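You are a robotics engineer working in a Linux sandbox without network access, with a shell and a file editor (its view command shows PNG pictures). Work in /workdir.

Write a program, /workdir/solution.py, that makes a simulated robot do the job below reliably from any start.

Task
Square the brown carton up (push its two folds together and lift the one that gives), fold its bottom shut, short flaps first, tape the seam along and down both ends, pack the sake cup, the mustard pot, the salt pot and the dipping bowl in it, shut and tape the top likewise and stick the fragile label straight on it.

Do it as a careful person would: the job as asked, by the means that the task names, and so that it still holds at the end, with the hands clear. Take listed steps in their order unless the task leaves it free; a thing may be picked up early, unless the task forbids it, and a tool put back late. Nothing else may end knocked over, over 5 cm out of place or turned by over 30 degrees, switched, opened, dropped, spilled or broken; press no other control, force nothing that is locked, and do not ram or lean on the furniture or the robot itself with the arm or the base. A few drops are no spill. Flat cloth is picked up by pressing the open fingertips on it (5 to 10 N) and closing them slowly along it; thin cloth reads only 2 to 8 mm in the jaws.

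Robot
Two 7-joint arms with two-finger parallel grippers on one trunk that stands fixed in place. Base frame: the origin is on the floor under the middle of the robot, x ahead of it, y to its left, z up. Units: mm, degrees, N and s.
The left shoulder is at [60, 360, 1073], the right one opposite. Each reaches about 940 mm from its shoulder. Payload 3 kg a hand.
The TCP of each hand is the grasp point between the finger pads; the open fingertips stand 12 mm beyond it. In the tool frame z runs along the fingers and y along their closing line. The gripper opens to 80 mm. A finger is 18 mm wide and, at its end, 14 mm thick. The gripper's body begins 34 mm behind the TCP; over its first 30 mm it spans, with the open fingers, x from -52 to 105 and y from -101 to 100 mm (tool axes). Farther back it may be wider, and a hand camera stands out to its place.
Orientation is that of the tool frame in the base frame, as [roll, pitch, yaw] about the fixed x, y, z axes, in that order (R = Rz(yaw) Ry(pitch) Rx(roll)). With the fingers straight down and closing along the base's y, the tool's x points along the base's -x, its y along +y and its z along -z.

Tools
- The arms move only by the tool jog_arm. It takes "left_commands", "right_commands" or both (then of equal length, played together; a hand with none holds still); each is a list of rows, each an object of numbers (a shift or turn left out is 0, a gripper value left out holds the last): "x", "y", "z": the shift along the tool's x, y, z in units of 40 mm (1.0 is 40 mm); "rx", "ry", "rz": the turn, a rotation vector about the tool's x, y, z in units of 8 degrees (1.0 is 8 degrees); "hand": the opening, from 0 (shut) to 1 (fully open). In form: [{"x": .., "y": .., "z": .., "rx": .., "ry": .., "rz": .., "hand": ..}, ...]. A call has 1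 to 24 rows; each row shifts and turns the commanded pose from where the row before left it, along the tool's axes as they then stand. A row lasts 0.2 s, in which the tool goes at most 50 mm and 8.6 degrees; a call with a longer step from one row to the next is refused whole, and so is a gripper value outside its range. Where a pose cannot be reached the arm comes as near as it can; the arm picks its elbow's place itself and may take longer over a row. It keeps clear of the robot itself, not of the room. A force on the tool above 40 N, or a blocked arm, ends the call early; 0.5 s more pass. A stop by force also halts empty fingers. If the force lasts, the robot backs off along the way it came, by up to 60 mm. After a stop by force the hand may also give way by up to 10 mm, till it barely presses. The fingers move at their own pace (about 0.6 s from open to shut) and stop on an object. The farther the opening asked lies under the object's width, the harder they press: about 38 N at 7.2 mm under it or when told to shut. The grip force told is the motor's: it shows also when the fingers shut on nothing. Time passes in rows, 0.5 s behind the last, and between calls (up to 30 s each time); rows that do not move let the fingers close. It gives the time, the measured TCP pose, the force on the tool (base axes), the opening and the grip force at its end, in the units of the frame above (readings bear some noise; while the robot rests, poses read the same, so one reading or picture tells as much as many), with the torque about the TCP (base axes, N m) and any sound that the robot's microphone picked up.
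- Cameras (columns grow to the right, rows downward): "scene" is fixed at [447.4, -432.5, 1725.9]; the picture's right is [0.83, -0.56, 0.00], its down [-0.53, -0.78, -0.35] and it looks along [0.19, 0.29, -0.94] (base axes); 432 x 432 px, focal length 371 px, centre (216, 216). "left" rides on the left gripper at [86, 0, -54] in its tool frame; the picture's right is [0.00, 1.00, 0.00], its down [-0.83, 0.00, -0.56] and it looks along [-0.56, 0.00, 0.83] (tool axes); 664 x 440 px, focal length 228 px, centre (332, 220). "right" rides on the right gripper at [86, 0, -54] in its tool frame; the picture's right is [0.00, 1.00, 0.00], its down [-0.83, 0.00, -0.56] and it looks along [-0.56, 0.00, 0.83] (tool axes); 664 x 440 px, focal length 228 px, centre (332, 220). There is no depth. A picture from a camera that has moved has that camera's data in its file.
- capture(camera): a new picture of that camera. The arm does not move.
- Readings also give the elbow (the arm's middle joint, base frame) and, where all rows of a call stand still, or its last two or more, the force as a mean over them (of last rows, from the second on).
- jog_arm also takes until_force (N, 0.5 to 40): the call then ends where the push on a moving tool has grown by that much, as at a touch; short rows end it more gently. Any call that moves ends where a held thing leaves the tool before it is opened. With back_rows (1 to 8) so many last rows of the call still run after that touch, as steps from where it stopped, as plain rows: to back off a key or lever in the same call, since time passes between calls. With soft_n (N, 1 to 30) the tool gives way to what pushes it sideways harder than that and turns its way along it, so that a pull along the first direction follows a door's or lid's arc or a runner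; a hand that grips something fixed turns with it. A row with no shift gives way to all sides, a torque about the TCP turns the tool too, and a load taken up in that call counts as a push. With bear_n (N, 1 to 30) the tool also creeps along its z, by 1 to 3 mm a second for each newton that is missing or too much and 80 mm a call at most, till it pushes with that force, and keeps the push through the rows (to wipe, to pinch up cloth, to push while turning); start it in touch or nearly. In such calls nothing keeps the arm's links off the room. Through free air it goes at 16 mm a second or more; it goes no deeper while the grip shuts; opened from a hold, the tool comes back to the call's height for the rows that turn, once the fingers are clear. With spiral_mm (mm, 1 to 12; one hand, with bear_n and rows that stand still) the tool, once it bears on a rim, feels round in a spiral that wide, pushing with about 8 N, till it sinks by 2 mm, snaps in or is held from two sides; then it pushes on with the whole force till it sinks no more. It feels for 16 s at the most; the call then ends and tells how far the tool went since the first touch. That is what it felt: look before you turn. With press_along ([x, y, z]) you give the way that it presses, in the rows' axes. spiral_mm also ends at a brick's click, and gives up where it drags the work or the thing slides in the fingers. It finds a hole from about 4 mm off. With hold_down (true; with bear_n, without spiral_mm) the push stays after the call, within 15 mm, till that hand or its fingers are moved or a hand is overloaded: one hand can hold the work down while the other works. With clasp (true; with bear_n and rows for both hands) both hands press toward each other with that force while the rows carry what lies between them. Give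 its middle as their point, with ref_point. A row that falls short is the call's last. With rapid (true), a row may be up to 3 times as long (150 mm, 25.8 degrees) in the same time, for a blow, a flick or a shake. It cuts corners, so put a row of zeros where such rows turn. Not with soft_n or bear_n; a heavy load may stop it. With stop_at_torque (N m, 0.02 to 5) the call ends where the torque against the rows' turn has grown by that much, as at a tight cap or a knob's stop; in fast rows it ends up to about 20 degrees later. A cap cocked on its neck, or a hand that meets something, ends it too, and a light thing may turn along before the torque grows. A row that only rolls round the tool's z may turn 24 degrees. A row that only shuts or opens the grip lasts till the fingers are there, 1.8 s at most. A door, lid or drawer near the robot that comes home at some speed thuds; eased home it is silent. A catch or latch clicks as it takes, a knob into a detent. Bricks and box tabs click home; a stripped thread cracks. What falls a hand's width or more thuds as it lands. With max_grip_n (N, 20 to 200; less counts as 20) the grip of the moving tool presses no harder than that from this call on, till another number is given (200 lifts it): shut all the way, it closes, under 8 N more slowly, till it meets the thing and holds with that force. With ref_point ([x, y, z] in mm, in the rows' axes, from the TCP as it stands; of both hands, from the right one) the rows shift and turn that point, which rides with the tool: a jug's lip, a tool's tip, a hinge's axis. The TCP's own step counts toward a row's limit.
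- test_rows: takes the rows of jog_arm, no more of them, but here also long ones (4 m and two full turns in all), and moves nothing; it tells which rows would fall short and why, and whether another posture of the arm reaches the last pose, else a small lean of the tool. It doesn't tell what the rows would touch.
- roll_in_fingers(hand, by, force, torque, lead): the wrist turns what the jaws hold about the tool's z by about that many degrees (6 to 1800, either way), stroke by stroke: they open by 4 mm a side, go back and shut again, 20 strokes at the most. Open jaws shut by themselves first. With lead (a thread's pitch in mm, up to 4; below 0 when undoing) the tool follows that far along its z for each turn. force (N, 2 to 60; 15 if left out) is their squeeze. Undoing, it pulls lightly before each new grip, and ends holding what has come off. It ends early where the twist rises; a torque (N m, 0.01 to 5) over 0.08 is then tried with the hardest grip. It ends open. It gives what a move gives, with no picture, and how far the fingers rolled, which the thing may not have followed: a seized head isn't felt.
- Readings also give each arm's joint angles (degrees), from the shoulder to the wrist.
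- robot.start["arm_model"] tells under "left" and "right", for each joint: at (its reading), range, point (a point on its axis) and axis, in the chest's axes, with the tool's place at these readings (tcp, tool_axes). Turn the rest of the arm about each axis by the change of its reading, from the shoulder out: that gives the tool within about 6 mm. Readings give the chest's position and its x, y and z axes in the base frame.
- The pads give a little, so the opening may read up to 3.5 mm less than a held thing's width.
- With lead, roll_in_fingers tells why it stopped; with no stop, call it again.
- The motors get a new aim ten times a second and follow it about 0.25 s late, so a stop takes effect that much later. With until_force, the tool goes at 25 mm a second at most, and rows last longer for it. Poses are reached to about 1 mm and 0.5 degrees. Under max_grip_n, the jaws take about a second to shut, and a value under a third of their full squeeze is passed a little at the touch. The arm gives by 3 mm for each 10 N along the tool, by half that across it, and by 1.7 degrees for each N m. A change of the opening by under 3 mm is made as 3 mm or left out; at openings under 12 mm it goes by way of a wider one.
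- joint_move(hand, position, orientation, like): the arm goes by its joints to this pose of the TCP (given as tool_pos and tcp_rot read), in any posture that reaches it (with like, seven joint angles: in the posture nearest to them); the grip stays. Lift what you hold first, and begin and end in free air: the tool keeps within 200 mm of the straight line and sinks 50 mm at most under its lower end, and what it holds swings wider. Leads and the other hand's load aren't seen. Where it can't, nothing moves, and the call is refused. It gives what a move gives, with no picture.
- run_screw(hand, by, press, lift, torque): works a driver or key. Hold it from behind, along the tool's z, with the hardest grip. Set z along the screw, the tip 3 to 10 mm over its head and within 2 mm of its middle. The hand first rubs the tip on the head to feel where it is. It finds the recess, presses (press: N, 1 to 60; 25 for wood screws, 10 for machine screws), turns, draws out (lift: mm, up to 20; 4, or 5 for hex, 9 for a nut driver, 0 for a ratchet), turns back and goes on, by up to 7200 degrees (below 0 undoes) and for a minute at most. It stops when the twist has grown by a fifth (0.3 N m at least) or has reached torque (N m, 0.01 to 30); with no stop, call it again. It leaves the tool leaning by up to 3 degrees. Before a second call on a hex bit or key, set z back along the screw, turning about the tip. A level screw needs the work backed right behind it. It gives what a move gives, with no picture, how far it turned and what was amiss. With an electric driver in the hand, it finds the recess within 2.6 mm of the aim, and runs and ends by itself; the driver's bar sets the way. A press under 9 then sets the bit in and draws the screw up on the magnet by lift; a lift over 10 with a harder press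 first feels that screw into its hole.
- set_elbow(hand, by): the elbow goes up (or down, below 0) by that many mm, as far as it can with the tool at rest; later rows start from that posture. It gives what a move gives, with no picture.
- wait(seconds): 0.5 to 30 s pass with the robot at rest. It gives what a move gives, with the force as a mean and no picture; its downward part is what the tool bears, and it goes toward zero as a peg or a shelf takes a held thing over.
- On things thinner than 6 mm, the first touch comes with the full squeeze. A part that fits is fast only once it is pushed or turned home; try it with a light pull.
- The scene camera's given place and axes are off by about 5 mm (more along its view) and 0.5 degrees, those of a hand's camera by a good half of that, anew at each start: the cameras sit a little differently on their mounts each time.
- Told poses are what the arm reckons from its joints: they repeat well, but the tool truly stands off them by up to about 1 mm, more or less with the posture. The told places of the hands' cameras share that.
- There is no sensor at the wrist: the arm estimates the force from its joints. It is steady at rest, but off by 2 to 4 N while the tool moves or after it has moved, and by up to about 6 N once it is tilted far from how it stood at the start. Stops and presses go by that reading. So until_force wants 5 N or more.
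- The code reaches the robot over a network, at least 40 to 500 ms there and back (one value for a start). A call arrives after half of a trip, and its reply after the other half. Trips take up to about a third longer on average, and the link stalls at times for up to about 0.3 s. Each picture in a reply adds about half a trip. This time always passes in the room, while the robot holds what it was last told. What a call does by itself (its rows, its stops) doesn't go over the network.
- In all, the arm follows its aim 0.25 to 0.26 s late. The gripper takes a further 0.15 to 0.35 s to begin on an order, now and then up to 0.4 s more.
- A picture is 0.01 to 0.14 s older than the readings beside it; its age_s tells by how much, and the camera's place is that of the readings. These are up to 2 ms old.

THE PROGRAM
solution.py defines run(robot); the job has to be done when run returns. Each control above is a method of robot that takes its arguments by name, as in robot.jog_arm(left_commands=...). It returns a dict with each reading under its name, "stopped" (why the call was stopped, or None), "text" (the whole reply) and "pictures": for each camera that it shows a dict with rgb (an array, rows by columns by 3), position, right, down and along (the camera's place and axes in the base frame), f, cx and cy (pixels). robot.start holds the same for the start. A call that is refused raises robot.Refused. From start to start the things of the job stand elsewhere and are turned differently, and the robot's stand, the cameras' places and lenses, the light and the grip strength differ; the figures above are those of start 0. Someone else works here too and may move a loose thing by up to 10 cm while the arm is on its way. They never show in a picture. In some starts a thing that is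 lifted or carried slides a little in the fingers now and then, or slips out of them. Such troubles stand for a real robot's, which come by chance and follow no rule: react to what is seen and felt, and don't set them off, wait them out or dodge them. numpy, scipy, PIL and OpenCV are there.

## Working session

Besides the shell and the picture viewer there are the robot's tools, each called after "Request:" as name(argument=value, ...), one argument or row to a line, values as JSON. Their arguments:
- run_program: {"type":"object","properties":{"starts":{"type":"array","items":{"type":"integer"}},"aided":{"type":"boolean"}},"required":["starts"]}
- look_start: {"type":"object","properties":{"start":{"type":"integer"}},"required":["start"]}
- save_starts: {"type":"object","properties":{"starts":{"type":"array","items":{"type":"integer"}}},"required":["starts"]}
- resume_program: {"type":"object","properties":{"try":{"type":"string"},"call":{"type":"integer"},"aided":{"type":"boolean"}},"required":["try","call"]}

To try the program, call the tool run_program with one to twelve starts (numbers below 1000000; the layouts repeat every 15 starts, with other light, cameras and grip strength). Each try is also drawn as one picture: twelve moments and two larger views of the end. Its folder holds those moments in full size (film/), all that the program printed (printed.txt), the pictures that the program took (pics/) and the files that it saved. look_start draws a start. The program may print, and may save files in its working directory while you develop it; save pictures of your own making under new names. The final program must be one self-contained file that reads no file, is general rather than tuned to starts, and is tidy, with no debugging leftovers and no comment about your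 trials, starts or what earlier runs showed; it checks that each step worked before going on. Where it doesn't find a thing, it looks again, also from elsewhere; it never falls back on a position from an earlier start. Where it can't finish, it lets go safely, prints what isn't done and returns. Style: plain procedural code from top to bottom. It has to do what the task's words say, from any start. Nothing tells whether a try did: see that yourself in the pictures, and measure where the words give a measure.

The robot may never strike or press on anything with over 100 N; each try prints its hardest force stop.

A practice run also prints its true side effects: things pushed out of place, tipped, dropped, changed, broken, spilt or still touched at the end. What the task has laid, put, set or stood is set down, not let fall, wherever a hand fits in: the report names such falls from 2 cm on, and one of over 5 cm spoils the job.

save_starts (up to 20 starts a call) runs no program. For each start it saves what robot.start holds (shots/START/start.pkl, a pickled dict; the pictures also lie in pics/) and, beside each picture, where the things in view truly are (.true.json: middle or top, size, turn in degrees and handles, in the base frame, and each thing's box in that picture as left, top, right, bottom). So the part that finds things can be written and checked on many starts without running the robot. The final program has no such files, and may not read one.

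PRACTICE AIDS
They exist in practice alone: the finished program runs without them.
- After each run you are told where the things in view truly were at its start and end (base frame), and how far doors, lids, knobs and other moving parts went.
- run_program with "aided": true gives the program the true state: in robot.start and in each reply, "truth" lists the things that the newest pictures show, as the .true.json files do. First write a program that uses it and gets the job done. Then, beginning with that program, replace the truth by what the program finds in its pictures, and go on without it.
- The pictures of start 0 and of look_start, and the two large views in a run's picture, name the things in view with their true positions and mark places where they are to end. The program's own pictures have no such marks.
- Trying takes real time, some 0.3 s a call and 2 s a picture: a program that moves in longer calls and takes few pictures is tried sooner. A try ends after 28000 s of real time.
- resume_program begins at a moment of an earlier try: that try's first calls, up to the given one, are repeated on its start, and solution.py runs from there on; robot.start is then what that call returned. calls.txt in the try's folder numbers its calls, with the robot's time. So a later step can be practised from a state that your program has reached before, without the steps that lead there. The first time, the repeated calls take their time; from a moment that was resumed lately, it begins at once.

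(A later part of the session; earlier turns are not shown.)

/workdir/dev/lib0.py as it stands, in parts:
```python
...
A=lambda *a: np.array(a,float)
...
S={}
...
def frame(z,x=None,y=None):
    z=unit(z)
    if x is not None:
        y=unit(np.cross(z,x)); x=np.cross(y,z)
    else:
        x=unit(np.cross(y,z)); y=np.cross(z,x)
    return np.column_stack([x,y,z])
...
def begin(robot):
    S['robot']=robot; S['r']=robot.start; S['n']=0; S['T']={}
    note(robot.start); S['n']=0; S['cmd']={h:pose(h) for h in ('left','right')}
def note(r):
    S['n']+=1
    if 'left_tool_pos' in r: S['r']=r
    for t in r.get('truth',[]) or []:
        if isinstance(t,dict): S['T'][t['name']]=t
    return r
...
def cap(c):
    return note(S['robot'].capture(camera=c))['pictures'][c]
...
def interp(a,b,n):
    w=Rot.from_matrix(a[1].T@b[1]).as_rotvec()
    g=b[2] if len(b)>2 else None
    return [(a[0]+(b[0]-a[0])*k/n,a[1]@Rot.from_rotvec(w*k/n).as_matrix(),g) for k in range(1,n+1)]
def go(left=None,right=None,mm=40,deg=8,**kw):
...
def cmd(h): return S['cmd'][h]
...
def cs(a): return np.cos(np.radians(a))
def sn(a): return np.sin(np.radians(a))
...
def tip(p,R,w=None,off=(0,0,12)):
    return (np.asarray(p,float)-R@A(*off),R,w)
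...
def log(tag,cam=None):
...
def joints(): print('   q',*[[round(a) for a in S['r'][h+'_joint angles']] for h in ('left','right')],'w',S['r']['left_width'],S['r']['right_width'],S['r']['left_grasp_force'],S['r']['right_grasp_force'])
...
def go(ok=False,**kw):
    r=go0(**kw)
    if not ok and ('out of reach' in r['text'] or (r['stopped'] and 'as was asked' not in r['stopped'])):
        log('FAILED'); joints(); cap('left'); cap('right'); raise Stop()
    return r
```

Request:
resume_program(
  try="017_start13",
  call=29,
  aided=true,
)

```text
start 13: the program ran to its end; ended at 131 s after 33 calls; force stops 0; side effects: none; picture: runs/020_start13/film.png
truly, at the start (base frame, mm): brown carton middle [731.0, -73.0, 742.0], turned -93.0 degrees; sake cup middle [625.0, 235.0, 760.0], turned 134.0 degrees; brown carton inside top [686.0, -71.0, 818.0], turned -93.0 degrees; mustard pot middle [718.0, 243.0, 761.0], turned -49.0 degrees; salt pot middle [894.0, 91.0, 759.0], turned -24.0 degrees; dipping bowl middle [649.0, 121.0, 757.0], turned 172.0 degrees; fragile label middle [862.0, 282.0, 815.0], turned -81.0 degrees; brown carton back bottom flap middle [634.0, -218.0, 751.0], turned to 0.0 degrees (shut 90.0, open 0.0); brown carton front bottom flap middle [642.0, -68.0, 742.0], turned to 0.0 degrees (shut 90.0, open 0.0); brown carton left bottom flap middle [648.0, -39.0, 748.0], turned to 0.0 degrees (shut 90.0, open 0.0); brown carton back wall middle [723.0, -223.0, 751.0], turned to 178.0 degrees (shut 90.0, open 0.0); brown carton left wall middle [733.0, -43.0, 748.0], turned to 2.0 degrees (shut 90.0, open 0.0); brown carton back top flap middle [811.0, -228.0, 751.0], turned to 0.0 degrees (shut 90.0, open 0.0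); label feeder middle [887.0, 286.0, 777.0], turned -81.0 degrees; brown carton left top flap middle [817.0, -48.0, 748.0], turned to 0.0 degrees (shut 90.0, open 0.0); brown carton front top flap middle [820.0, -78.0, 742.0], turned to 0.0 degrees (shut 90.0, open 0.0)
truly, at the end (base frame, mm): brown carton middle [679.0, -106.0, 866.0], turned -91.0 degrees; sake cup middle [625.0, 235.0, 760.0], turned 134.0 degrees; brown carton inside top [756.0, -107.0, 911.0], turned -91.0 degrees; mustard pot middle [718.0, 243.0, 761.0], turned -49.0 degrees; salt pot middle [894.0, 91.0, 759.0], turned -24.0 degrees; dipping bowl middle [649.0, 121.0, 757.0], turned 172.0 degrees; brown carton front bottom flap middle [680.0, -106.0, 955.0], turned to 1.6 degrees (shut 90.0, open 0.0); brown carton right bottom flap middle [756.0, -186.0, 935.0], turned to 55.7 degrees (shut 90.0, open 0.0); brown carton right wall middle [755.0, -217.0, 866.0], turned to 87.7 degrees (shut 90.0, open 0.0); brown carton left bottom flap middle [756.0, -40.0, 923.0], turned to 74.7 degrees (shut 90.0, open 0.0); brown carton back bottom flap middle [833.0, -114.0, 955.0], turned to -0.0 degrees (shut 90.0, open 0.0); brown carton back wall middle [833.0, -114.0, 866.0], turned to 92.3 degrees (shut 90.0, open 0.0); brown carton front top flap middle [679.0, -106.0, 778.0], turned to -0.1 degrees (shut 90.0, open 0.0); brown carton right top flap middle [754.0, -217.0, 781.0], turned to 0.0 degrees (shut 90.0, open 0.0); brown carton left wall middle [758.0, -3.0, 866.0], turned to 87.7 degrees (shut 90.0, open 0.0); brown carton back top flap middle [829.0, -114.0, 778.0], turned to 5.4 degrees (shut 90.0, open 0.0)
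truly, parts that move: brown carton back bottom flap turns from 90 (shut) to 0 (open) degrees: 0 at the start, -1.2 to 0.5 on the way, -0 at the end; brown carton front bottom flap turns from 90 (shut) to 0 (open) degrees: 0 at the start, 0 to 14.5 on the way, 1.6 at the end; brown carton left bottom flap turns from 90 (shut) to 0 (open) degrees: 0 at the start, 0 to 104.8 on the way, 74.7 at the end; brown carton back wall turns from 90 (shut) to 0 (open) degrees: 178 at the start, 88.2 to 178 on the way, 92.3 at the end; brown carton left wall turns from 90 (shut) to 0 (open) degrees: 2 at the start, 2 to 91.8 on the way, 87.7 at the end; brown carton back top flap turns from 90 (shut) to 0 (open) degrees: 0 at the start, 0 to 5.4 on the way, 5.4 at the end; brown carton left top flap turns from 90 (shut) to 0 (open) degrees: 0 at the start, 0 to 0 on the way, 0 at the end; brown carton front top flap turns from 90 (shut) to 0 (open) degrees: 0 at the start, -3.8 to 1.6 on the way, -0.1 at the end
2 left out: L[1,-1,-5] R[1,1,6] C[625,-40,866]/-90/90 lw=66
3 0: L[-2,-1,-5] R[1,0,6] C[613,-102,867]/-90/90 lb=5 lw=91
4 A30: L[0,0,2] R[2,-1,6] C[613,-105,866]/-90/90 lb=26 lw=92
5 A90: L[0,-1,1] R[1,-1,6] C[613,-105,866]/-90/90 ft=2 lb=84 lw=92
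6 A100: L[0,-1,0] R[1,-1,6] C[613,-105,866]/-90/90 lb=94 lw=92
7 A110: L[0,0,1] R[1,-1,6] C[613,-105,866]/-90/90 lb=104 lw=92
8 rel: L[0,0,1] R[0,-2,0] C[615,-105,866]/-89/90 lb=105 lw=91
   q [18, 36, 4, 104, 93, 62, 42] [27, 30, -38, 113, 86, 96, 41] w 79.9 79.9 0.0 0.0
10 B30: L[1,1,0] R[-6,-5,2] C[622,-104,866]/-86/90 lb=105 lw=87 rb=29
11 B90: L[0,1,0] R[-4,-2,1] C[622,-104,866]/-86/90 lb=105 lw=87 rb=90
12 B100: L[0,1,0] R[-4,-1,1] C[622,-104,866]/-86/90 lb=105 lw=87 rb=101
13 rolled: L[-2,-5,-3] R[0,0,6] C[611,-105,866]/-86/90 fb=6 lb=94 lw=88 rb=94
14 o70: L[-1,-4,0] R[-2,-1,8] C[614,-104,866]/-88/90 fb=9 lb=93 lw=90 rb=93
15 o60: L[-1,-3,0] R[-4,-1,10] C[620,-104,866]/-90/90 fb=10 lb=93 lw=92 rb=93
16 o50: L[-1,-3,2] R[-5,-1,9] C[630,-104,866]/-90/90 fb=12 lb=93 lw=91 rb=93
17 o40: L[-2,-1,3] R[-4,-2,9] C[638,-104,866]/-90/90 fb=14 lb=92 lw=91 rb=92
18 o30: L[-2,-1,2] R[-6,-4,11] C[648,-104,866]/-90/90 fb=14 lb=93 lw=92 rb=92
19 on: L[1,-4,-2] R[-5,-1,5] C[680,-103,866]/-91/90 fb=2 ft=-4 lb=95 lw=91 rb=98
20 flat: L[1,-3,-1] R[-2,0,2] C[680,-103,866]/-91/90 fb=2 lb=95 lw=90 rb=100
   q [17, 41, 3, 95, 89, 64, 50] [27, 41, -33, 103, 93, 93, 44] w 45.2 44.9 0.1 0.3
22 out: L[-1,-1,-4] R[-4,-2,-5] C[679,-106,866]/-91/90 fb=2 lb=75 lw=88 rb=56
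24 over: L[0,-2,-5] R[0,-2,-1] C[679,-106,866]/-91/90 bt=5 fb=2 lb=75 lw=88 rb=56
26 pinch: L[1,-2,-4] R[0,-1,1] C[679,-106,866]/-91/90 bt=5 fb=2 lb=75 lw=88 rb=56
28 yawed: L[1,-2,-4] R[0,-2,0] C[679,-106,866]/-91/90 fb=2 lb=75 lw=88 rb=56
   q [8, 26, -4, 104, 80, 77, 55] [50, 54, -45, 64, 36, 76, 35] w 45.2 0.0 0.0 33.7
29 rel: L[1,-2,-4] R[1,-1,2] C[679,-106,866]/-91/90 fb=2 lb=75 lw=88 rb=56
   q [8, 26, -4, 104, 80, 77, 55] [41, 18, -30, 116, 54, 41, -91] w 45.2 59.8 0.0 0.1
!! left hand out of reach, approached as far as the arm can: row 9 (row 9: joint 7 at its end (1 is at the shoulder); short by 0.0 mm and 7.0 degrees) stops so far: 1, the hardest at 53 N
31 FAILED: L[0,-2,-4] R[-1,-1,-1] C[679,-106,866]/-91/90 fb=2 lb=75 lw=88 rb=56 left hand out of reach, approached as far as the arm can: row 9 (row 9: joint 7 at its end (1 is at 
   q [43, 24, -39, 106, 79, 69, 119] [41, 18, -30, 116, 54, 41, -90] w 45.2 59.8 0.0 0.0
stopped
```

```bash
cd /workdir/dev; cat > e10.py <<'E'
def run(robot):
    begin(robot)
    U=-Y; W=X; C=A(690,-102,740); H=172.5
    L=lambda a,b,c: C+U*a+W*b+Z*(H+c)
    def plough(s,a,o=60):
        dn=max(8,a-88); R=frame(-s*U*cs(dn)-Z*sn(dn),x=Z)
        r=np.interp(a,(0,80,100,135),(54,37,34,24))
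        return tip(L(s*(105-r*sn(a)+3.5*cs(a)),0,r*cs(a)+3.5*sn(a)),R,o,off=(-9,0,12))
    def both(f,args,tag,**kw):
        go(left=[f(-1,a) for a in args],right=[f(1,a) for a in args],**kw); log(tag)
    a=plough(-1,0)
    go(left=(a[0]-U*75,a[1],60),mm=20); log('left out','left')
    go(left=[plough(-1,a) for a in (0,15,30,45,60,75,90,100)],mm=7); log('A')
    p,R=cmd('right'); go(right=[(p+Z*3,R)]+[(p+Z*3,R,40)]*3+[(p+Z*60,R,40)],mm=15); log('rel')
    a=plough(1,0)
    go(right=[(A(740,-300,1030),frame(-Z,x=X+Y),60),(a[0]+U*60+Z*30,a[1]),(a[0]+U*20,a[1])])
    go(right=[plough(1,a) for a in (0,15,30,45,60,75,90,100)],mm=7); log('B')
    for a in (110,120,128,135): both(plough,[a],f'{a}',mm=4,deg=4)
    for w in (0,30,30):
        if w: note(robot.wait(seconds=w)); log('held')
        both(plough,[120,105,90,70,55],'off',mm=8,deg=6)
        note(robot.wait(seconds=10)); log('later')
        if S['n']<20: both(plough,[70,90,105,120,135],'on',mm=5,deg=4)
    joints(); cap('left')
E
./mk lib0.py e10.py
```

```text
built
```

Request:
resume_program(
  try="017_start13",
  call=29,
  aided=true,
)

```text
start 13: the program ran to its end; ended at 202 s after 21 calls; force stops 0; side effects: none; picture: runs/021_start13/film.png
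truly, at the start (base frame, mm): brown carton middle [731.0, -73.0, 742.0], turned -93.0 degrees; sake cup middle [625.0, 235.0, 760.0], turned 134.0 degrees; brown carton inside top [686.0, -71.0, 818.0], turned -93.0 degrees; mustard pot middle [718.0, 243.0, 761.0], turned -49.0 degrees; salt pot middle [894.0, 91.0, 759.0], turned -24.0 degrees; dipping bowl middle [649.0, 121.0, 757.0], turned 172.0 degrees; fragile label middle [862.0, 282.0, 815.0], turned -81.0 degrees; brown carton back bottom flap middle [634.0, -218.0, 751.0], turned to 0.0 degrees (shut 90.0, open 0.0); brown carton front bottom flap middle [642.0, -68.0, 742.0], turned to 0.0 degrees (shut 90.0, open 0.0); brown carton left bottom flap middle [648.0, -39.0, 748.0], turned to 0.0 degrees (shut 90.0, open 0.0); brown carton back wall middle [723.0, -223.0, 751.0], turned to 178.0 degrees (shut 90.0, open 0.0); brown carton left wall middle [733.0, -43.0, 748.0], turned to 2.0 degrees (shut 90.0, open 0.0); brown carton back top flap middle [811.0, -228.0, 751.0], turned to 0.0 degrees (shut 90.0, open 0.0); label feeder middle [887.0, 286.0, 777.0], turned -81.0 degrees; brown carton left top flap middle [817.0, -48.0, 748.0], turned to 0.0 degrees (shut 90.0, open 0.0); brown carton front top flap middle [820.0, -78.0, 742.0], turned to 0.0 degrees (shut 90.0, open 0.0)
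truly, at the end (base frame, mm): brown carton middle [614.0, -104.0, 866.0], turned -87.0 degrees; brown carton inside top [690.0, -101.0, 911.0], turned -87.0 degrees; mustard pot middle [718.0, 243.0, 761.0], turned -49.0 degrees; salt pot middle [894.0, 91.0, 759.0], turned -24.0 degrees; dipping bowl middle [649.0, 121.0, 757.0], turned 172.0 degrees; fragile label middle [862.0, 282.0, 815.0], turned -81.0 degrees; brown carton right bottom flap middle [695.0, -173.0, 909.0], turned to 96.3 degrees (shut 90.0, open 0.0); brown carton left bottom flap middle [686.0, -35.0, 911.0], turned to 93.5 degrees (shut 90.0, open 0.0); brown carton right wall middle [695.0, -211.0, 866.0], turned to 87.4 degrees (shut 90.0, open 0.0); brown carton left wall middle [686.0, 3.0, 866.0], turned to 87.4 degrees (shut 90.0, open 0.0); brown carton front bottom flap middle [614.0, -104.0, 955.0], turned to 0.4 degrees (shut 90.0, open 0.0); brown carton back bottom flap middle [767.0, -104.0, 955.0], turned to -0.4 degrees (shut 90.0, open 0.0); brown carton back wall middle [767.0, -104.0, 866.0], turned to 92.6 degrees (shut 90.0, open 0.0); brown carton right top flap middle [695.0, -211.0, 782.0], turned to 0.0 degrees (shut 90.0, open 0.0); brown carton left top flap middle [686.0, 3.0, 782.0], turned to -0.0 degrees (shut 90.0, open 0.0); brown carton front top flap middle [614.0, -104.0, 778.0], turned to 0.4 degrees (shut 90.0, open 0.0)
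truly, parts that move: brown carton back bottom flap turns from 90 (shut) to 0 (open) degrees: 0 at the start, -0.4 to 0.4 on the way, -0.4 at the end; brown carton front bottom flap turns from 90 (shut) to 0 (open) degrees: 0 at the start, 0 to 0.4 on the way, 0.4 at the end; brown carton left bottom flap turns from 90 (shut) to 0 (open) degrees: 0 at the start, 0 to 135.9 on the way, 93.5 at the end; brown carton back wall turns from 90 (shut) to 0 (open) degrees: 178 at the start, 89.7 to 178 on the way, 92.6 at the end; brown carton left wall turns from 90 (shut) to 0 (open) degrees: 2 at the start, 2 to 90.3 on the way, 87.4 at the end; brown carton back top flap turns from 90 (shut) to 0 (open) degrees: 0 at the start, 0 to 1.3 on the way, 1.1 at the end; brown carton left top flap turns from 90 (shut) to 0 (open) degrees: 0 at the start, 0 to 0 on the way, -0 at the end; brown carton front top flap turns from 90 (shut) to 0 (open) degrees: 0 at the start, 0 to 1.4 on the way, 0.4 at the end
2 left out: L[-1,-3,-5] R[1,0,6] C[625,-40,866]/-90/90 lw=66
3 A: L[1,-2,-1] R[2,0,5] C[613,-102,866]/-90/90 lb=96 lw=90
4 rel: L[1,-2,-1] R[0,-1,0] C[613,-102,866]/-90/90 lb=97 lw=90
6 B: L[0,-1,-1] R[-4,-1,6] C[614,-92,866]/-89/90 lb=96 lw=89 rb=100
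7 110: L[-2,-3,-1] R[-4,1,5] C[612,-94,866]/-88/90 lb=103 lw=88 rb=110
8 120: L[0,-1,0] R[-3,1,4] C[611,-97,866]/-88/90 lb=113 lw=87 rb=119
9 128: L[-2,0,2] R[-2,0,2] C[611,-101,866]/-87/90 lb=120 lw=87 rb=127
10 135: L[0,3,1] R[-3,-2,4] C[612,-103,868]/-87/90 lb=132 lw=87 rb=129
11 off: L[-1,-4,-6] R[-4,-2,-4] C[612,-103,866]/-87/90 lb=70 lw=87 rb=88
12 later: L[-2,-4,-6] R[-4,-3,-4] C[612,-103,866]/-87/90 lb=70 lw=87 rb=88
13 on: L[-3,2,1] R[-2,0,6] C[613,-104,869]/-87/90 lb=134 lw=87 rb=128
14 held: L[-1,1,0] R[-2,-2,7] C[612,-104,869]/-87/90 lb=134 lw=87 rb=130
15 off: L[0,-1,-5] R[-4,-2,-4] C[613,-104,866]/-87/90 lb=82 lw=87 rb=85
16 later: L[0,-1,-5] R[-4,-2,-4] C[613,-104,866]/-87/90 lb=82 lw=87 rb=85
17 on: L[-2,-2,0] R[-2,-1,11] C[614,-106,870]/-87/90 lb=136 lw=87 rb=138
18 held: L[-2,-3,0] R[-2,-3,11] C[613,-106,870]/-87/90 lb=136 lw=87 rb=140
19 off: L[0,-1,-5] R[-4,-2,-4] C[614,-104,866]/-87/90 lb=94 lw=87 rb=96
20 later: L[0,-1,-5] R[-4,-2,-4] C[614,-104,866]/-87/90 lb=94 lw=87 rb=96
   q [14, 41, 6, 94, 94, 69, 44] [21, 41, -28, 102, 96, 98, 42] w 59.8 60.2 0.0 0.1
```

```bash
cd /workdir; ls; ls dev; cat dev/lib0.py; cat dev/tail0.py; cat dev/mk; cat dev/last
```

```text
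__pycache__
dev
pics
runs
shots
solution.py
start0
v
e1.py
e10.py
e2.py
e3.py
e4.py
e5.py
e6.py
e7.py
e8.py
e9.py
k2.py
kin.py
last
lib0.py
mk
mont.py
tail0.py
vis.py
import numpy as np, cv2, pickle, json
from scipy.spatial.transform import Rotation as Rot
A=lambda *a: np.array(a,float)
X,Y,Z=np.eye(3)
S={}
def unit(v): v=np.asarray(v,float); return v/np.linalg.norm(v)
def rot(ax,deg): return Rot.from_rotvec(unit(ax)*np.radians(deg)).as_matrix()
def frame(z,x=None,y=None):
    z=unit(z)
    if x is not None:
        y=unit(np.cross(z,x)); x=np.cross(y,z)
    else:
        x=unit(np.cross(y,z)); y=np.cross(z,x)
    return np.column_stack([x,y,z])
DOWN=frame(-Z,x=-X)
def begin(robot):
    S['robot']=robot; S['r']=robot.start; S['n']=0; S['T']={}
    note(robot.start); S['n']=0; S['cmd']={h:pose(h) for h in ('left','right')}
def note(r):
    S['n']+=1
    if 'left_tool_pos' in r: S['r']=r
    for t in r.get('truth',[]) or []:
        if isinstance(t,dict): S['T'][t['name']]=t
    return r
def pose(h):
    r=S['r']; return np.array(r[h+'_tool_pos'],float),Rot.from_euler('xyz',r[h+'_tcp_rot'],degrees=True).as_matrix()
def force(h): return np.array(S['r'][h+'_force'],float)
def say(tag=''):
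    r=S['r']
    print(f"[{S['n']}] {tag} t={r['time_s']} stop={r['stopped']}")
    for h in ('left','right'):
        print('    ',h[0],r[h+'_tool_pos'],r[h+'_tcp_rot'],'F',r[h+'_force'],'w',r[h+'_width'],r[h+'_grasp_force'],'q',[round(a) for a in r[h+'_joint angles']])
KNOWN=('stopped','text','time_s','pictures','truth','chest position','chest axes')
def extra(r):
    return [l for l in r['text'].split('\n') if not (l.startswith(('time_s','left_','right_','chest')) or 'joints allow' in l)]
def brief(tag='',hs='lr'):
    r=S['r']; s=f"[{S['n']}] {tag} t={r['time_s']:.0f}"
    for h in ('left','right'):
        if h[0] in hs: s+=f" {h[0].upper()}{r[h+'_tool_pos']} F{r[h+'_force']} w{r[h+'_width']}"
    print(s,*[e[:110] for e in extra(r) if not e.startswith('stops so')])
def cstate():
    T={t['name']:t for t in S['r'].get('truth',[])}
    s='      '
    for n,t in sorted(T.items()):
        if n=='brown carton': s+=f"C{t['centre']} yaw{t['yaw']} tilt{t['tilt']} "
        elif n=='brown carton inside': s+=f"in{t['top']}/{t['yaw']} "
        elif n.startswith('brown carton'): s+=''.join(w[0] for w in n.split()[2:])+f"={t['now']:.0f} "
    print(s)
def cap(c):
    return note(S['robot'].capture(camera=c))['pictures'][c]
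def torows(start,poses):
    rows=[]; p0,R0=start
    for q in poses:
        p,R=q[0],q[1]
        d=R0.T@(p-p0)/40; w=Rot.from_matrix(R0.T@R).as_rotvec(degrees=True)/8
        row=dict(zip(('x','y','z','rx','ry','rz'),map(float,[*d,*w])))
        if len(q)>2 and q[2] is not None: row['hand']=float(np.clip(q[2]/80,0,1))
        rows.append(row); p0,R0=p,R
    return rows
def nsteps(a,b,mm,deg):
    return max(1,int(np.ceil(max(np.linalg.norm(b[0]-a[0])/mm,np.degrees(Rot.from_matrix(a[1].T@b[1]).magnitude())/deg))))
def interp(a,b,n):
    w=Rot.from_matrix(a[1].T@b[1]).as_rotvec()
    g=b[2] if len(b)>2 else None
    return [(a[0]+(b[0]-a[0])*k/n,a[1]@Rot.from_rotvec(w*k/n).as_matrix(),g) for k in range(1,n+1)]
def go(left=None,right=None,mm=40,deg=8,**kw):
    W={h:(w if isinstance(w,list) else [w]) for h,w in (('left',left),('right',right)) if w is not None}
    m=max(len(w) for w in W.values())
    cur={h:S['cmd'][h] for h in W}; P={h:[] for h in W}
    for i in range(m):
        nx={h:w[min(i,len(w)-1)] for h,w in W.items()}
        n=max(nsteps(cur[h],nx[h],mm,deg) for h in W)
        for h in W: P[h]+=interp(cur[h],nx[h],n)
        cur=nx
    rows={h:torows(S['cmd'][h],P[h]) for h in W}
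    n=len(next(iter(rows.values())))
    for i in range(0,n,24):
        r=note(S['robot'].jog_arm(**{h+'_commands':rows[h][i:i+24] for h in W},**kw))
        if r['stopped'] or 'out of reach' in r['text'] or kw.get('bear_n') or kw.get('soft_n'):
            S['cmd']={h:pose(h) for h in ('left','right')}
            if 'out of reach' in r['text']: print('!!',*extra(r))
            if r['stopped'] or 'out of reach' in r['text']: break
        else:
            for h in W: S['cmd'][h]=P[h][min(i+24,n)-1][:2]
    return r
def campose(eye,target,pitch_off=20,up=None):
    """tool pose whose camera stands at eye and sees target pitch_off above the picture's centre"""
    d=unit(np.asarray(target,float)-eye)
    y=unit(np.cross(Z,d)) if up is None else unit(np.cross(up,d))
    z=rot(y,34.2-pitch_off)@d
    R=frame(z,y=y)
    return np.asarray(eye,float)-R@A(86,0,-54),R

def cmd(h): return S['cmd'][h]
def rad(a): return np.radians(a)
def cs(a): return np.cos(np.radians(a))
def sn(a): return np.sin(np.radians(a))
def lean(d,t,cam=-1):
    """tool leaning t degrees from straight down toward d; camera on the trailing side"""
    return frame(-Z*cs(t)+d*sn(t),y=np.cross(Z,d)*-cam)
def tip(p,R,w=None,off=(0,0,12)):
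    return (np.asarray(p,float)-R@A(*off),R,w)
def other(h): return 'left' if h=='right' else 'right'
def log(tag,cam=None):
    if cam: cap(cam)
    r=S['r']; T=S['T']; s=f"{S['n']} {tag}:"
    for h in ('left','right'): s+=f" {h[0].upper()}"+str(np.round(force(h)).astype(int).tolist()).replace(' ','')
    seen={t['name'] for t in r.get('truth',[])}
    for n,t in sorted(T.items()):
        if n not in seen: continue
        if n=='brown carton': s+=f" C{[int(a) for a in t['centre']]}/{t['yaw']:.0f}/{t['tilt']}".replace(', ',',')
        elif n.startswith('brown carton') and 'now' in t and abs(t['now'])>1.5 and n[13:] not in('back wall','right wall'): s+=' '+''.join(w[0] for w in n.split()[2:4])+f"={t['now']:.0f}"
    print(s,*[e[:100] for e in extra(r) if not e.startswith('stops so') and 'picture' not in e and not cam])
def joints(): print('   q',*[[round(a) for a in S['r'][h+'_joint angles']] for h in ('left','right')],'w',S['r']['left_width'],S['r']['right_width'],S['r']['left_grasp_force'],S['r']['right_grasp_force'])
class Stop(Exception): pass
go0=go
def go(ok=False,**kw):
    r=go0(**kw)
    if not ok and ('out of reach' in r['text'] or (r['stopped'] and 'as was asked' not in r['stopped'])):
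        log('FAILED'); joints(); cap('left'); cap('right'); raise Stop()
    return r
run0=run
def run(robot):
    try: run0(robot)
    except Stop: print('stopped')
#!/bin/bash
cd /workdir/dev; cat "$@" tail0.py > ../solution.py && python3 -m py_compile ../solution.py && echo built
#!/bin/bash
cd /workdir; d=$(ls -d runs/* | tail -1); echo $d; cut -c1-${1:-220} $d/printed.txt
```

```bash
cd /workdir/dev; for f in e3.py e4.py e8.py e9.py e10.py; do echo "#### $f"; cat $f; done
```

```text
#### e3.py
GA=-55
def gunpose(roller,t,up,lam):
    f=-up*cs(lam)-t*sn(lam); b=-t*cs(lam)+up*sn(lam); n=np.cross(f,b)
    return roller+f*(GA-143)+b*33,frame(-n,y=b)
def gstate():
    for t in S['r'].get('truth',[]):
        if 'tape' in t['name']: print('      ',t)
def run(robot):
    begin(robot)
    t=S['T']['brown carton']; c=A(*t['centre']); c[2]=740
    u=rot(Z,t['yaw'])@X
    RL=frame(-Z*cs(20)+u*sn(20),x=-u)
    go(right=(A(740,-480,950),DOWN),left=(c-u*70+Z*60,RL)); cap('right')
    g=S['T']['red tape gun']; f=rot(Z,g['yaw'])@X; b=np.cross(Z,f)
    p=A(*g['centre'])+f*GA-b*17; R=frame(-Z,y=b)
    go(right=(p+Z*60,R,50),left=(c-u*70+Z*18,RL),mm=20)
    go(right=(p,R),mm=15); brief('at')
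    go(right=(p,R,0)); brief('grip'); say()
    go(right=(p+Z*100,R),mm=15); brief('lift'); print(S['r']['right_torque']); cap('right'); gstate()
    r0=A(830,-230,752.5+12)
    go(right=gunpose(r0+Z*40,-X,Z,30)); brief('over'); cap('right'); cap('left');gstate()
    go(right=gunpose(r0-Z*15,-X,Z,30),mm=4,until_force=8); brief('touch'); gstate()
    dz=cmd('right')[0][2]-gunpose(r0,-X,Z,30)[0][2]; print('dz',dz)
    r0=r0+Z*(dz-3)
    go(right=gunpose(r0,-X,Z,30)); brief('press')
    for d in (10,30,60,100,140):
        go(right=gunpose(r0-X*d,-X,Z,30),mm=5); brief(f'd{d}')
    cap('right'); cap('left'); gstate()
    for h in (10,25):
        go(right=gunpose(r0-X*140+Z*h,-X,Z,30),mm=5); brief(f'h{h}')
    cap('left'); 
    go(right=gunpose(r0-X*180+Z*25,-X,Z,30),mm=5); brief(f'far')
    cap('left'); 
    go(right=gunpose(r0-X*180,-X,Z,30),mm=5); brief(f'down')
    cap('left'); gstate()
    for l in (0,-20,-35):
        go(right=gunpose(r0-X*180,-X,Z,l),mm=10); brief(f'lam{l}')
    cap('left'); cap('right'); gstate()
    for d,h in ((200,0),(220,0),(240,0),(245,-10)):
        go(right=gunpose(r0-X*d+Z*h,-X,Z,-36),mm=5); brief(f'd{d}')
    cap('left'); cap('right'); gstate()
#### e4.py
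def lean(d,t,cam=-1):
    """tool leaning t degrees from straight down toward d; camera on the trailing side"""
    return frame(-Z*cs(t)+d*sn(t),y=np.cross(Z,d)*-cam)
def run(robot):
    begin(robot)
    t=S['T']['brown carton']; c=A(*t['centre']); c[2]=740; y0=t['yaw']
    u=rot(Z,y0)@X
    piv0=c+u*105
    y1=-25; u1=rot(Z,y1)@X; C=A(655,-170,740)
    def P(al,be,pre,tl=0,tr=0,k=0,m=0):
        u=rot(Z,y0+(y1-y0)*k)@X; piv=piv0+(C+u1*(30+75*m)-piv0)*k
        th=al+be; bis=u*cs((be-al)/2)+Z*sn((be-al)/2); e=3.5*sn(th/2)
        RL=lean(u,tl); RR=lean(-u,tr)
        a=piv+Z*3.5+210*(-cs(al)*u+sn(al)*Z)-bis*(e-pre*.75); b=piv+Z*3.5+150*(cs(be)*u+sn(be)*Z)+bis*(e-pre*.25)
        return (a-RL@A(-9,0,9),RL),(b-RR@A(-9,0,4),RR)
    l,r=P(0,2,-20)
    go(left=(l[0]+Z*40,l[1],50),right=(r[0]+Z*40,r[1],50))
    go(left=l,right=r,mm=20); brief('down')
    l,r=P(0,2,26); go(left=l,right=r,mm=4); brief('push'); cap('scene'); cstate()
    for seq in [[(5,2,26),(12,2,24),(18,4,16),(22,12,6),(27,22,3)],[(35,35,2,15,5),(45,45,1,25,10)],[(45,45,1,25,10,k/6) for k in range(1,7)],[(53,53,1,28,15,1),(62,62,1,30,20,1)],[(53,53,1,28,15,1),(45,45,1,25,10,1)],[(35,55,1,30,5,1,.25),(25,65,1,30,0,1,.5),(12,78,1,30,0,1,.75),(2,88,1,30,0,1,1)]]:
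        Q=[P(*a) for a in seq]; l,r=Q[-1]; go(left=[q[0] for q in Q],right=[q[1] for q in Q],mm=9,deg=4); brief(f'{seq[-1]}'); cstate()
    say()
    u=u1; v=np.cross(Z,u)
    go(left=(l[0]-u*40+Z*10,l[1]),mm=8); brief('left off'); cstate()
    RL=lean(u,25); top=C-u*55+Z*(157+14.7)
    go(left=[(C-u*160+Z*200,RL,66),(top+Z*20,RL)]); cap('scene'); cstate()
    go(left=(top-Z*5,RL),mm=5); brief('press'); cstate()
    go(right=(r[0]+u*20+Z*60,r[1],0),mm=15); brief('right off'); cap('scene'); cstate()
    O=C-v*50.5
    RR=lean(v,80)
    go(right=[(O-v*130+u*100+Z*250,lean(-u,0)),(O-v*150+Z*200,lean(v,45)),(O-v*120-u*135+Z*102,RR)]); say(); cap('right');cap('scene'); cstate()
#### e8.py
def run(robot):
    begin(robot)
    p,R=cmd('left'); q,Q=cmd('right'); u=rot(Z,-25)@X
    go(right=[(q+u*60-Z*12,Q),(q+u*60+Z*60,Q,80),(A(720,-400,980),Q)],mm=15); log('released','scene')
    go(left=[(p+Z*80,R),(A(640,200,1020),frame(-Y*sn(70)-Z*cs(70),x=-X)),(A(660,200,1000),frame(-Y*sn(85)-Z*cs(85),x=Z),80)]); joints()
    c=S['T']['brown carton']; u=rot(Z,c['yaw'])@X; v=np.cross(Z,u); B=A(*S['T']['brown carton back wall']['centre']); h=B[2]-740
    R0=frame(v,x=-u); g=B+u*40-v*97.5
    go(right=[(g-v*60+Z*120,lean(v,10)),tip(g-v*60,R0)]); joints()
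    go(right=tip(g,R0),mm=15); log('at','right')
    go(right=tip(g,R0,0)); log('pinch'); joints()
    U=-Y; W=X; C=A(690,-100,740); g1=C+W*76.75+U*40; dy=-90-c['yaw']
    P=[]
    for k in np.linspace(0,1,13):
        p=g+(g1-g)*k; p[2]=740+223*sn(90*k)+h*cs(90*k)+5
        P.append(tip(p,rot(Z,dy*k)@rot(u,-90*k)@R0))
    go(right=P[:7],mm=15,deg=5); log('half','left'); joints()
    go(right=P[7:],mm=15,deg=5); log('up','left'); joints()
    go(right=(P[-1][0]-Z*8,P[-1][1]),mm=3); log('down')
    H=172.5
    L=lambda a,b,c: C+U*a+W*b+Z*(H+c)
    RL=frame(U*sn(85)-Z*cs(85),x=Z)
    def plough(a,w=0,o=70):
        r=48-12*a/90
        return tip(L(-105+r*sn(a)-3.5*cs(a),w,r*cs(a)+3.5*sn(a)),RL,o,off=(-9,0,12))
    a=plough(0)
    go(left=(a[0]-U*85+W*10,RL,70)); log('before','left')
    for d in (40,20,0): go(left=(a[0]-U*d+W*d/8,RL),mm=8); log(f'd{d}')
    for a in (15,30,45,60,75,90,97,103): go(left=plough(a),mm=6); log(f'a{a}')
    joints(); cap('left'); cap('right'); cap('scene')
#### e9.py
def run(robot):
    begin(robot)
    U=-Y; W=X; C=A(690,-102,740); H=172.5
    L=lambda a,b,c: C+U*a+W*b+Z*(H+c)
    def R_(s): return frame(-s*U*sn(73)-Z*cs(73),x=Z)
    def plough(s,a):
        r=54-19*min(a,80)/80
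        return tip(L(s*(105-r*sn(a)+3.5*cs(a)),-47,r*cs(a)+3.5*sn(a)),R_(s),80,off=(-9,0,12))
    def fold(s,ro,o,w=9,h=-2):
        return tip(L(s*73,w,h),rot(-U,ro)@R_(s),o,off=(-9,s*(o/2+14),12))
    def both(f,args,tag,**kw):
        go(left=[f(-1,*a) for a in args],right=[f(1,*a) for a in args],**kw); log(tag)
    a=plough(-1,0)
    go(left=(a[0]-U*75,a[1],80),mm=20); log('left out','left')
    go(left=a,mm=8); log('0')
    for q in ((15,30),(45,60,75,90),(100,),(110,)): go(left=[plough(-1,a) for a in q],mm=6); log(f'A{q[-1]}')
    p,R=cmd('right'); go(right=[(p+Z*3,R)]+[(p+Z*3,R,40)]*3+[(p+Z*60,R,40)],mm=15); log('rel')
    a=plough(1,0)
    go(right=[(A(740,-300,1030),frame(-Z,x=X+Y),80),(a[0]+U*60+Z*30,a[1]),(a[0]+U*20,a[1])]); joints()
    for q in ((0,15,30),(45,60,75,90),(100,)): go(right=[plough(1,a) for a in q],mm=6); log(f'B{q[-1]}')
    both(fold,[(14,80,3),(28,80,-8)],'rolled',mm=8,deg=5)
    for o in (70,60,50,40,30): both(fold,[(28+(80-o)/10,o,-8)]*2,f'o{o}',mm=8,deg=5)
    both(fold,[(25,36,10),(16,42,25)],'on',mm=6,deg=4)
    both(fold,[(3,44,30)],'flat',mm=6,deg=4)
    joints()
    p,R=cmd('right'); q,Q=cmd('left')
    go(right=[(p+Z*8,R),(p+U*50+Z*20,R),(p+U*70+Z*100,R)],left=[(q+Z*8,Q),(q-U*50+Z*20,Q),(q-U*150+Z*100,Q)],mm=10); log('out','left')
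    R1=frame(-Z,x=-U); g=L(30,76.75,3.5+47)
    go(right=[(A(740,-280,1050),frame(-Z,x=X+Y),40),tip(g+Z*50,R1)]); log('over','right')
    go(right=tip(g,R1),mm=12); go(right=tip(g,R1,0)); log('pinch')
    Rs=[rot(Z,a) for a in np.linspace(0,65,8)]
    go(right=[tip(C+Q@(g-C)+Z,Q@R1) for Q in Rs],mm=15,deg=5); log('yawed','left'); joints()
    p,R=cmd('right'); go(right=[(p,R,40)]*3+[(p+Z*50,R,40)],mm=15); log('rel')
    U=Rs[-1]@U; W=Rs[-1]@W
    RN=lean(W,30); RF=lean(-W,35)
    def lf(s,a,r,u): return L(u,s*(75-r*sn(a)+3.5*cs(a)),3.5+r*cs(a)+3.5*sn(a))
    go(right=[(p+Z*70-W*100,frame(-Z,x=-U-W)),tip(lf(-1,10,60,20),RN,60,off=(-9,0,12))]); joints()
    go(left=[(A(690,130,1030),frame(-Y-Z,x=X)),tip(lf(1,-20,60,-40)+W*30,RF,50,off=(-9,0,12))]); joints(); log('ready','left')
    for a in (40,60,80,90): go(right=tip(lf(-1,a,50-a/6,20),RN,off=(-9 if a<60 else 9,0,12)),mm=8); log(f'N{a}')
    p,R=cmd('right'); go(right=(p-Z*6,R),mm=3); log('press')
    for a in (0,20,40,55,70,80,90): go(left=tip(lf(1,a,60,-40),RF,off=(-9 if a<56 else 9,0,12)),mm=8); log(f'F{a}')
    go(left=tip(L(-55,-6,7),RF,off=(9,0,12)),mm=5); log('slid')
    go(left=tip(L(-55,-6,0),RF,off=(9,0,12)),mm=3); log('pressed')
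    go(right=[(p+Z*30-W*30,R),(A(700,-420,1000),DOWN)],mm=20); log('right off','left'); joints(); cap('right'); cap('scene')
#### e10.py
def run(robot):
    begin(robot)
    U=-Y; W=X; C=A(690,-102,740); H=172.5
    L=lambda a,b,c: C+U*a+W*b+Z*(H+c)
    def plough(s,a,o=60):
        dn=max(8,a-88); R=frame(-s*U*cs(dn)-Z*sn(dn),x=Z)
        r=np.interp(a,(0,80,100,135),(54,37,34,24))
        return tip(L(s*(105-r*sn(a)+3.5*cs(a)),0,r*cs(a)+3.5*sn(a)),R,o,off=(-9,0,12))
    def both(f,args,tag,**kw):
        go(left=[f(-1,a) for a in args],right=[f(1,a) for a in args],**kw); log(tag)
    a=plough(-1,0)
    go(left=(a[0]-U*75,a[1],60),mm=20); log('left out','left')
    go(left=[plough(-1,a) for a in (0,15,30,45,60,75,90,100)],mm=7); log('A')
    p,R=cmd('right'); go(right=[(p+Z*3,R)]+[(p+Z*3,R,40)]*3+[(p+Z*60,R,40)],mm=15); log('rel')
    a=plough(1,0)
    go(right=[(A(740,-300,1030),frame(-Z,x=X+Y),60),(a[0]+U*60+Z*30,a[1]),(a[0]+U*20,a[1])])
    go(right=[plough(1,a) for a in (0,15,30,45,60,75,90,100)],mm=7); log('B')
    for a in (110,120,128,135): both(plough,[a],f'{a}',mm=4,deg=4)
    for w in (0,30,30):
        if w: note(robot.wait(seconds=w)); log('held')
        both(plough,[120,105,90,70,55],'off',mm=8,deg=6)
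        note(robot.wait(seconds=10)); log('later')
        if S['n']<20: both(plough,[70,90,105,120,135],'on',mm=5,deg=4)
    joints(); cap('left')
```

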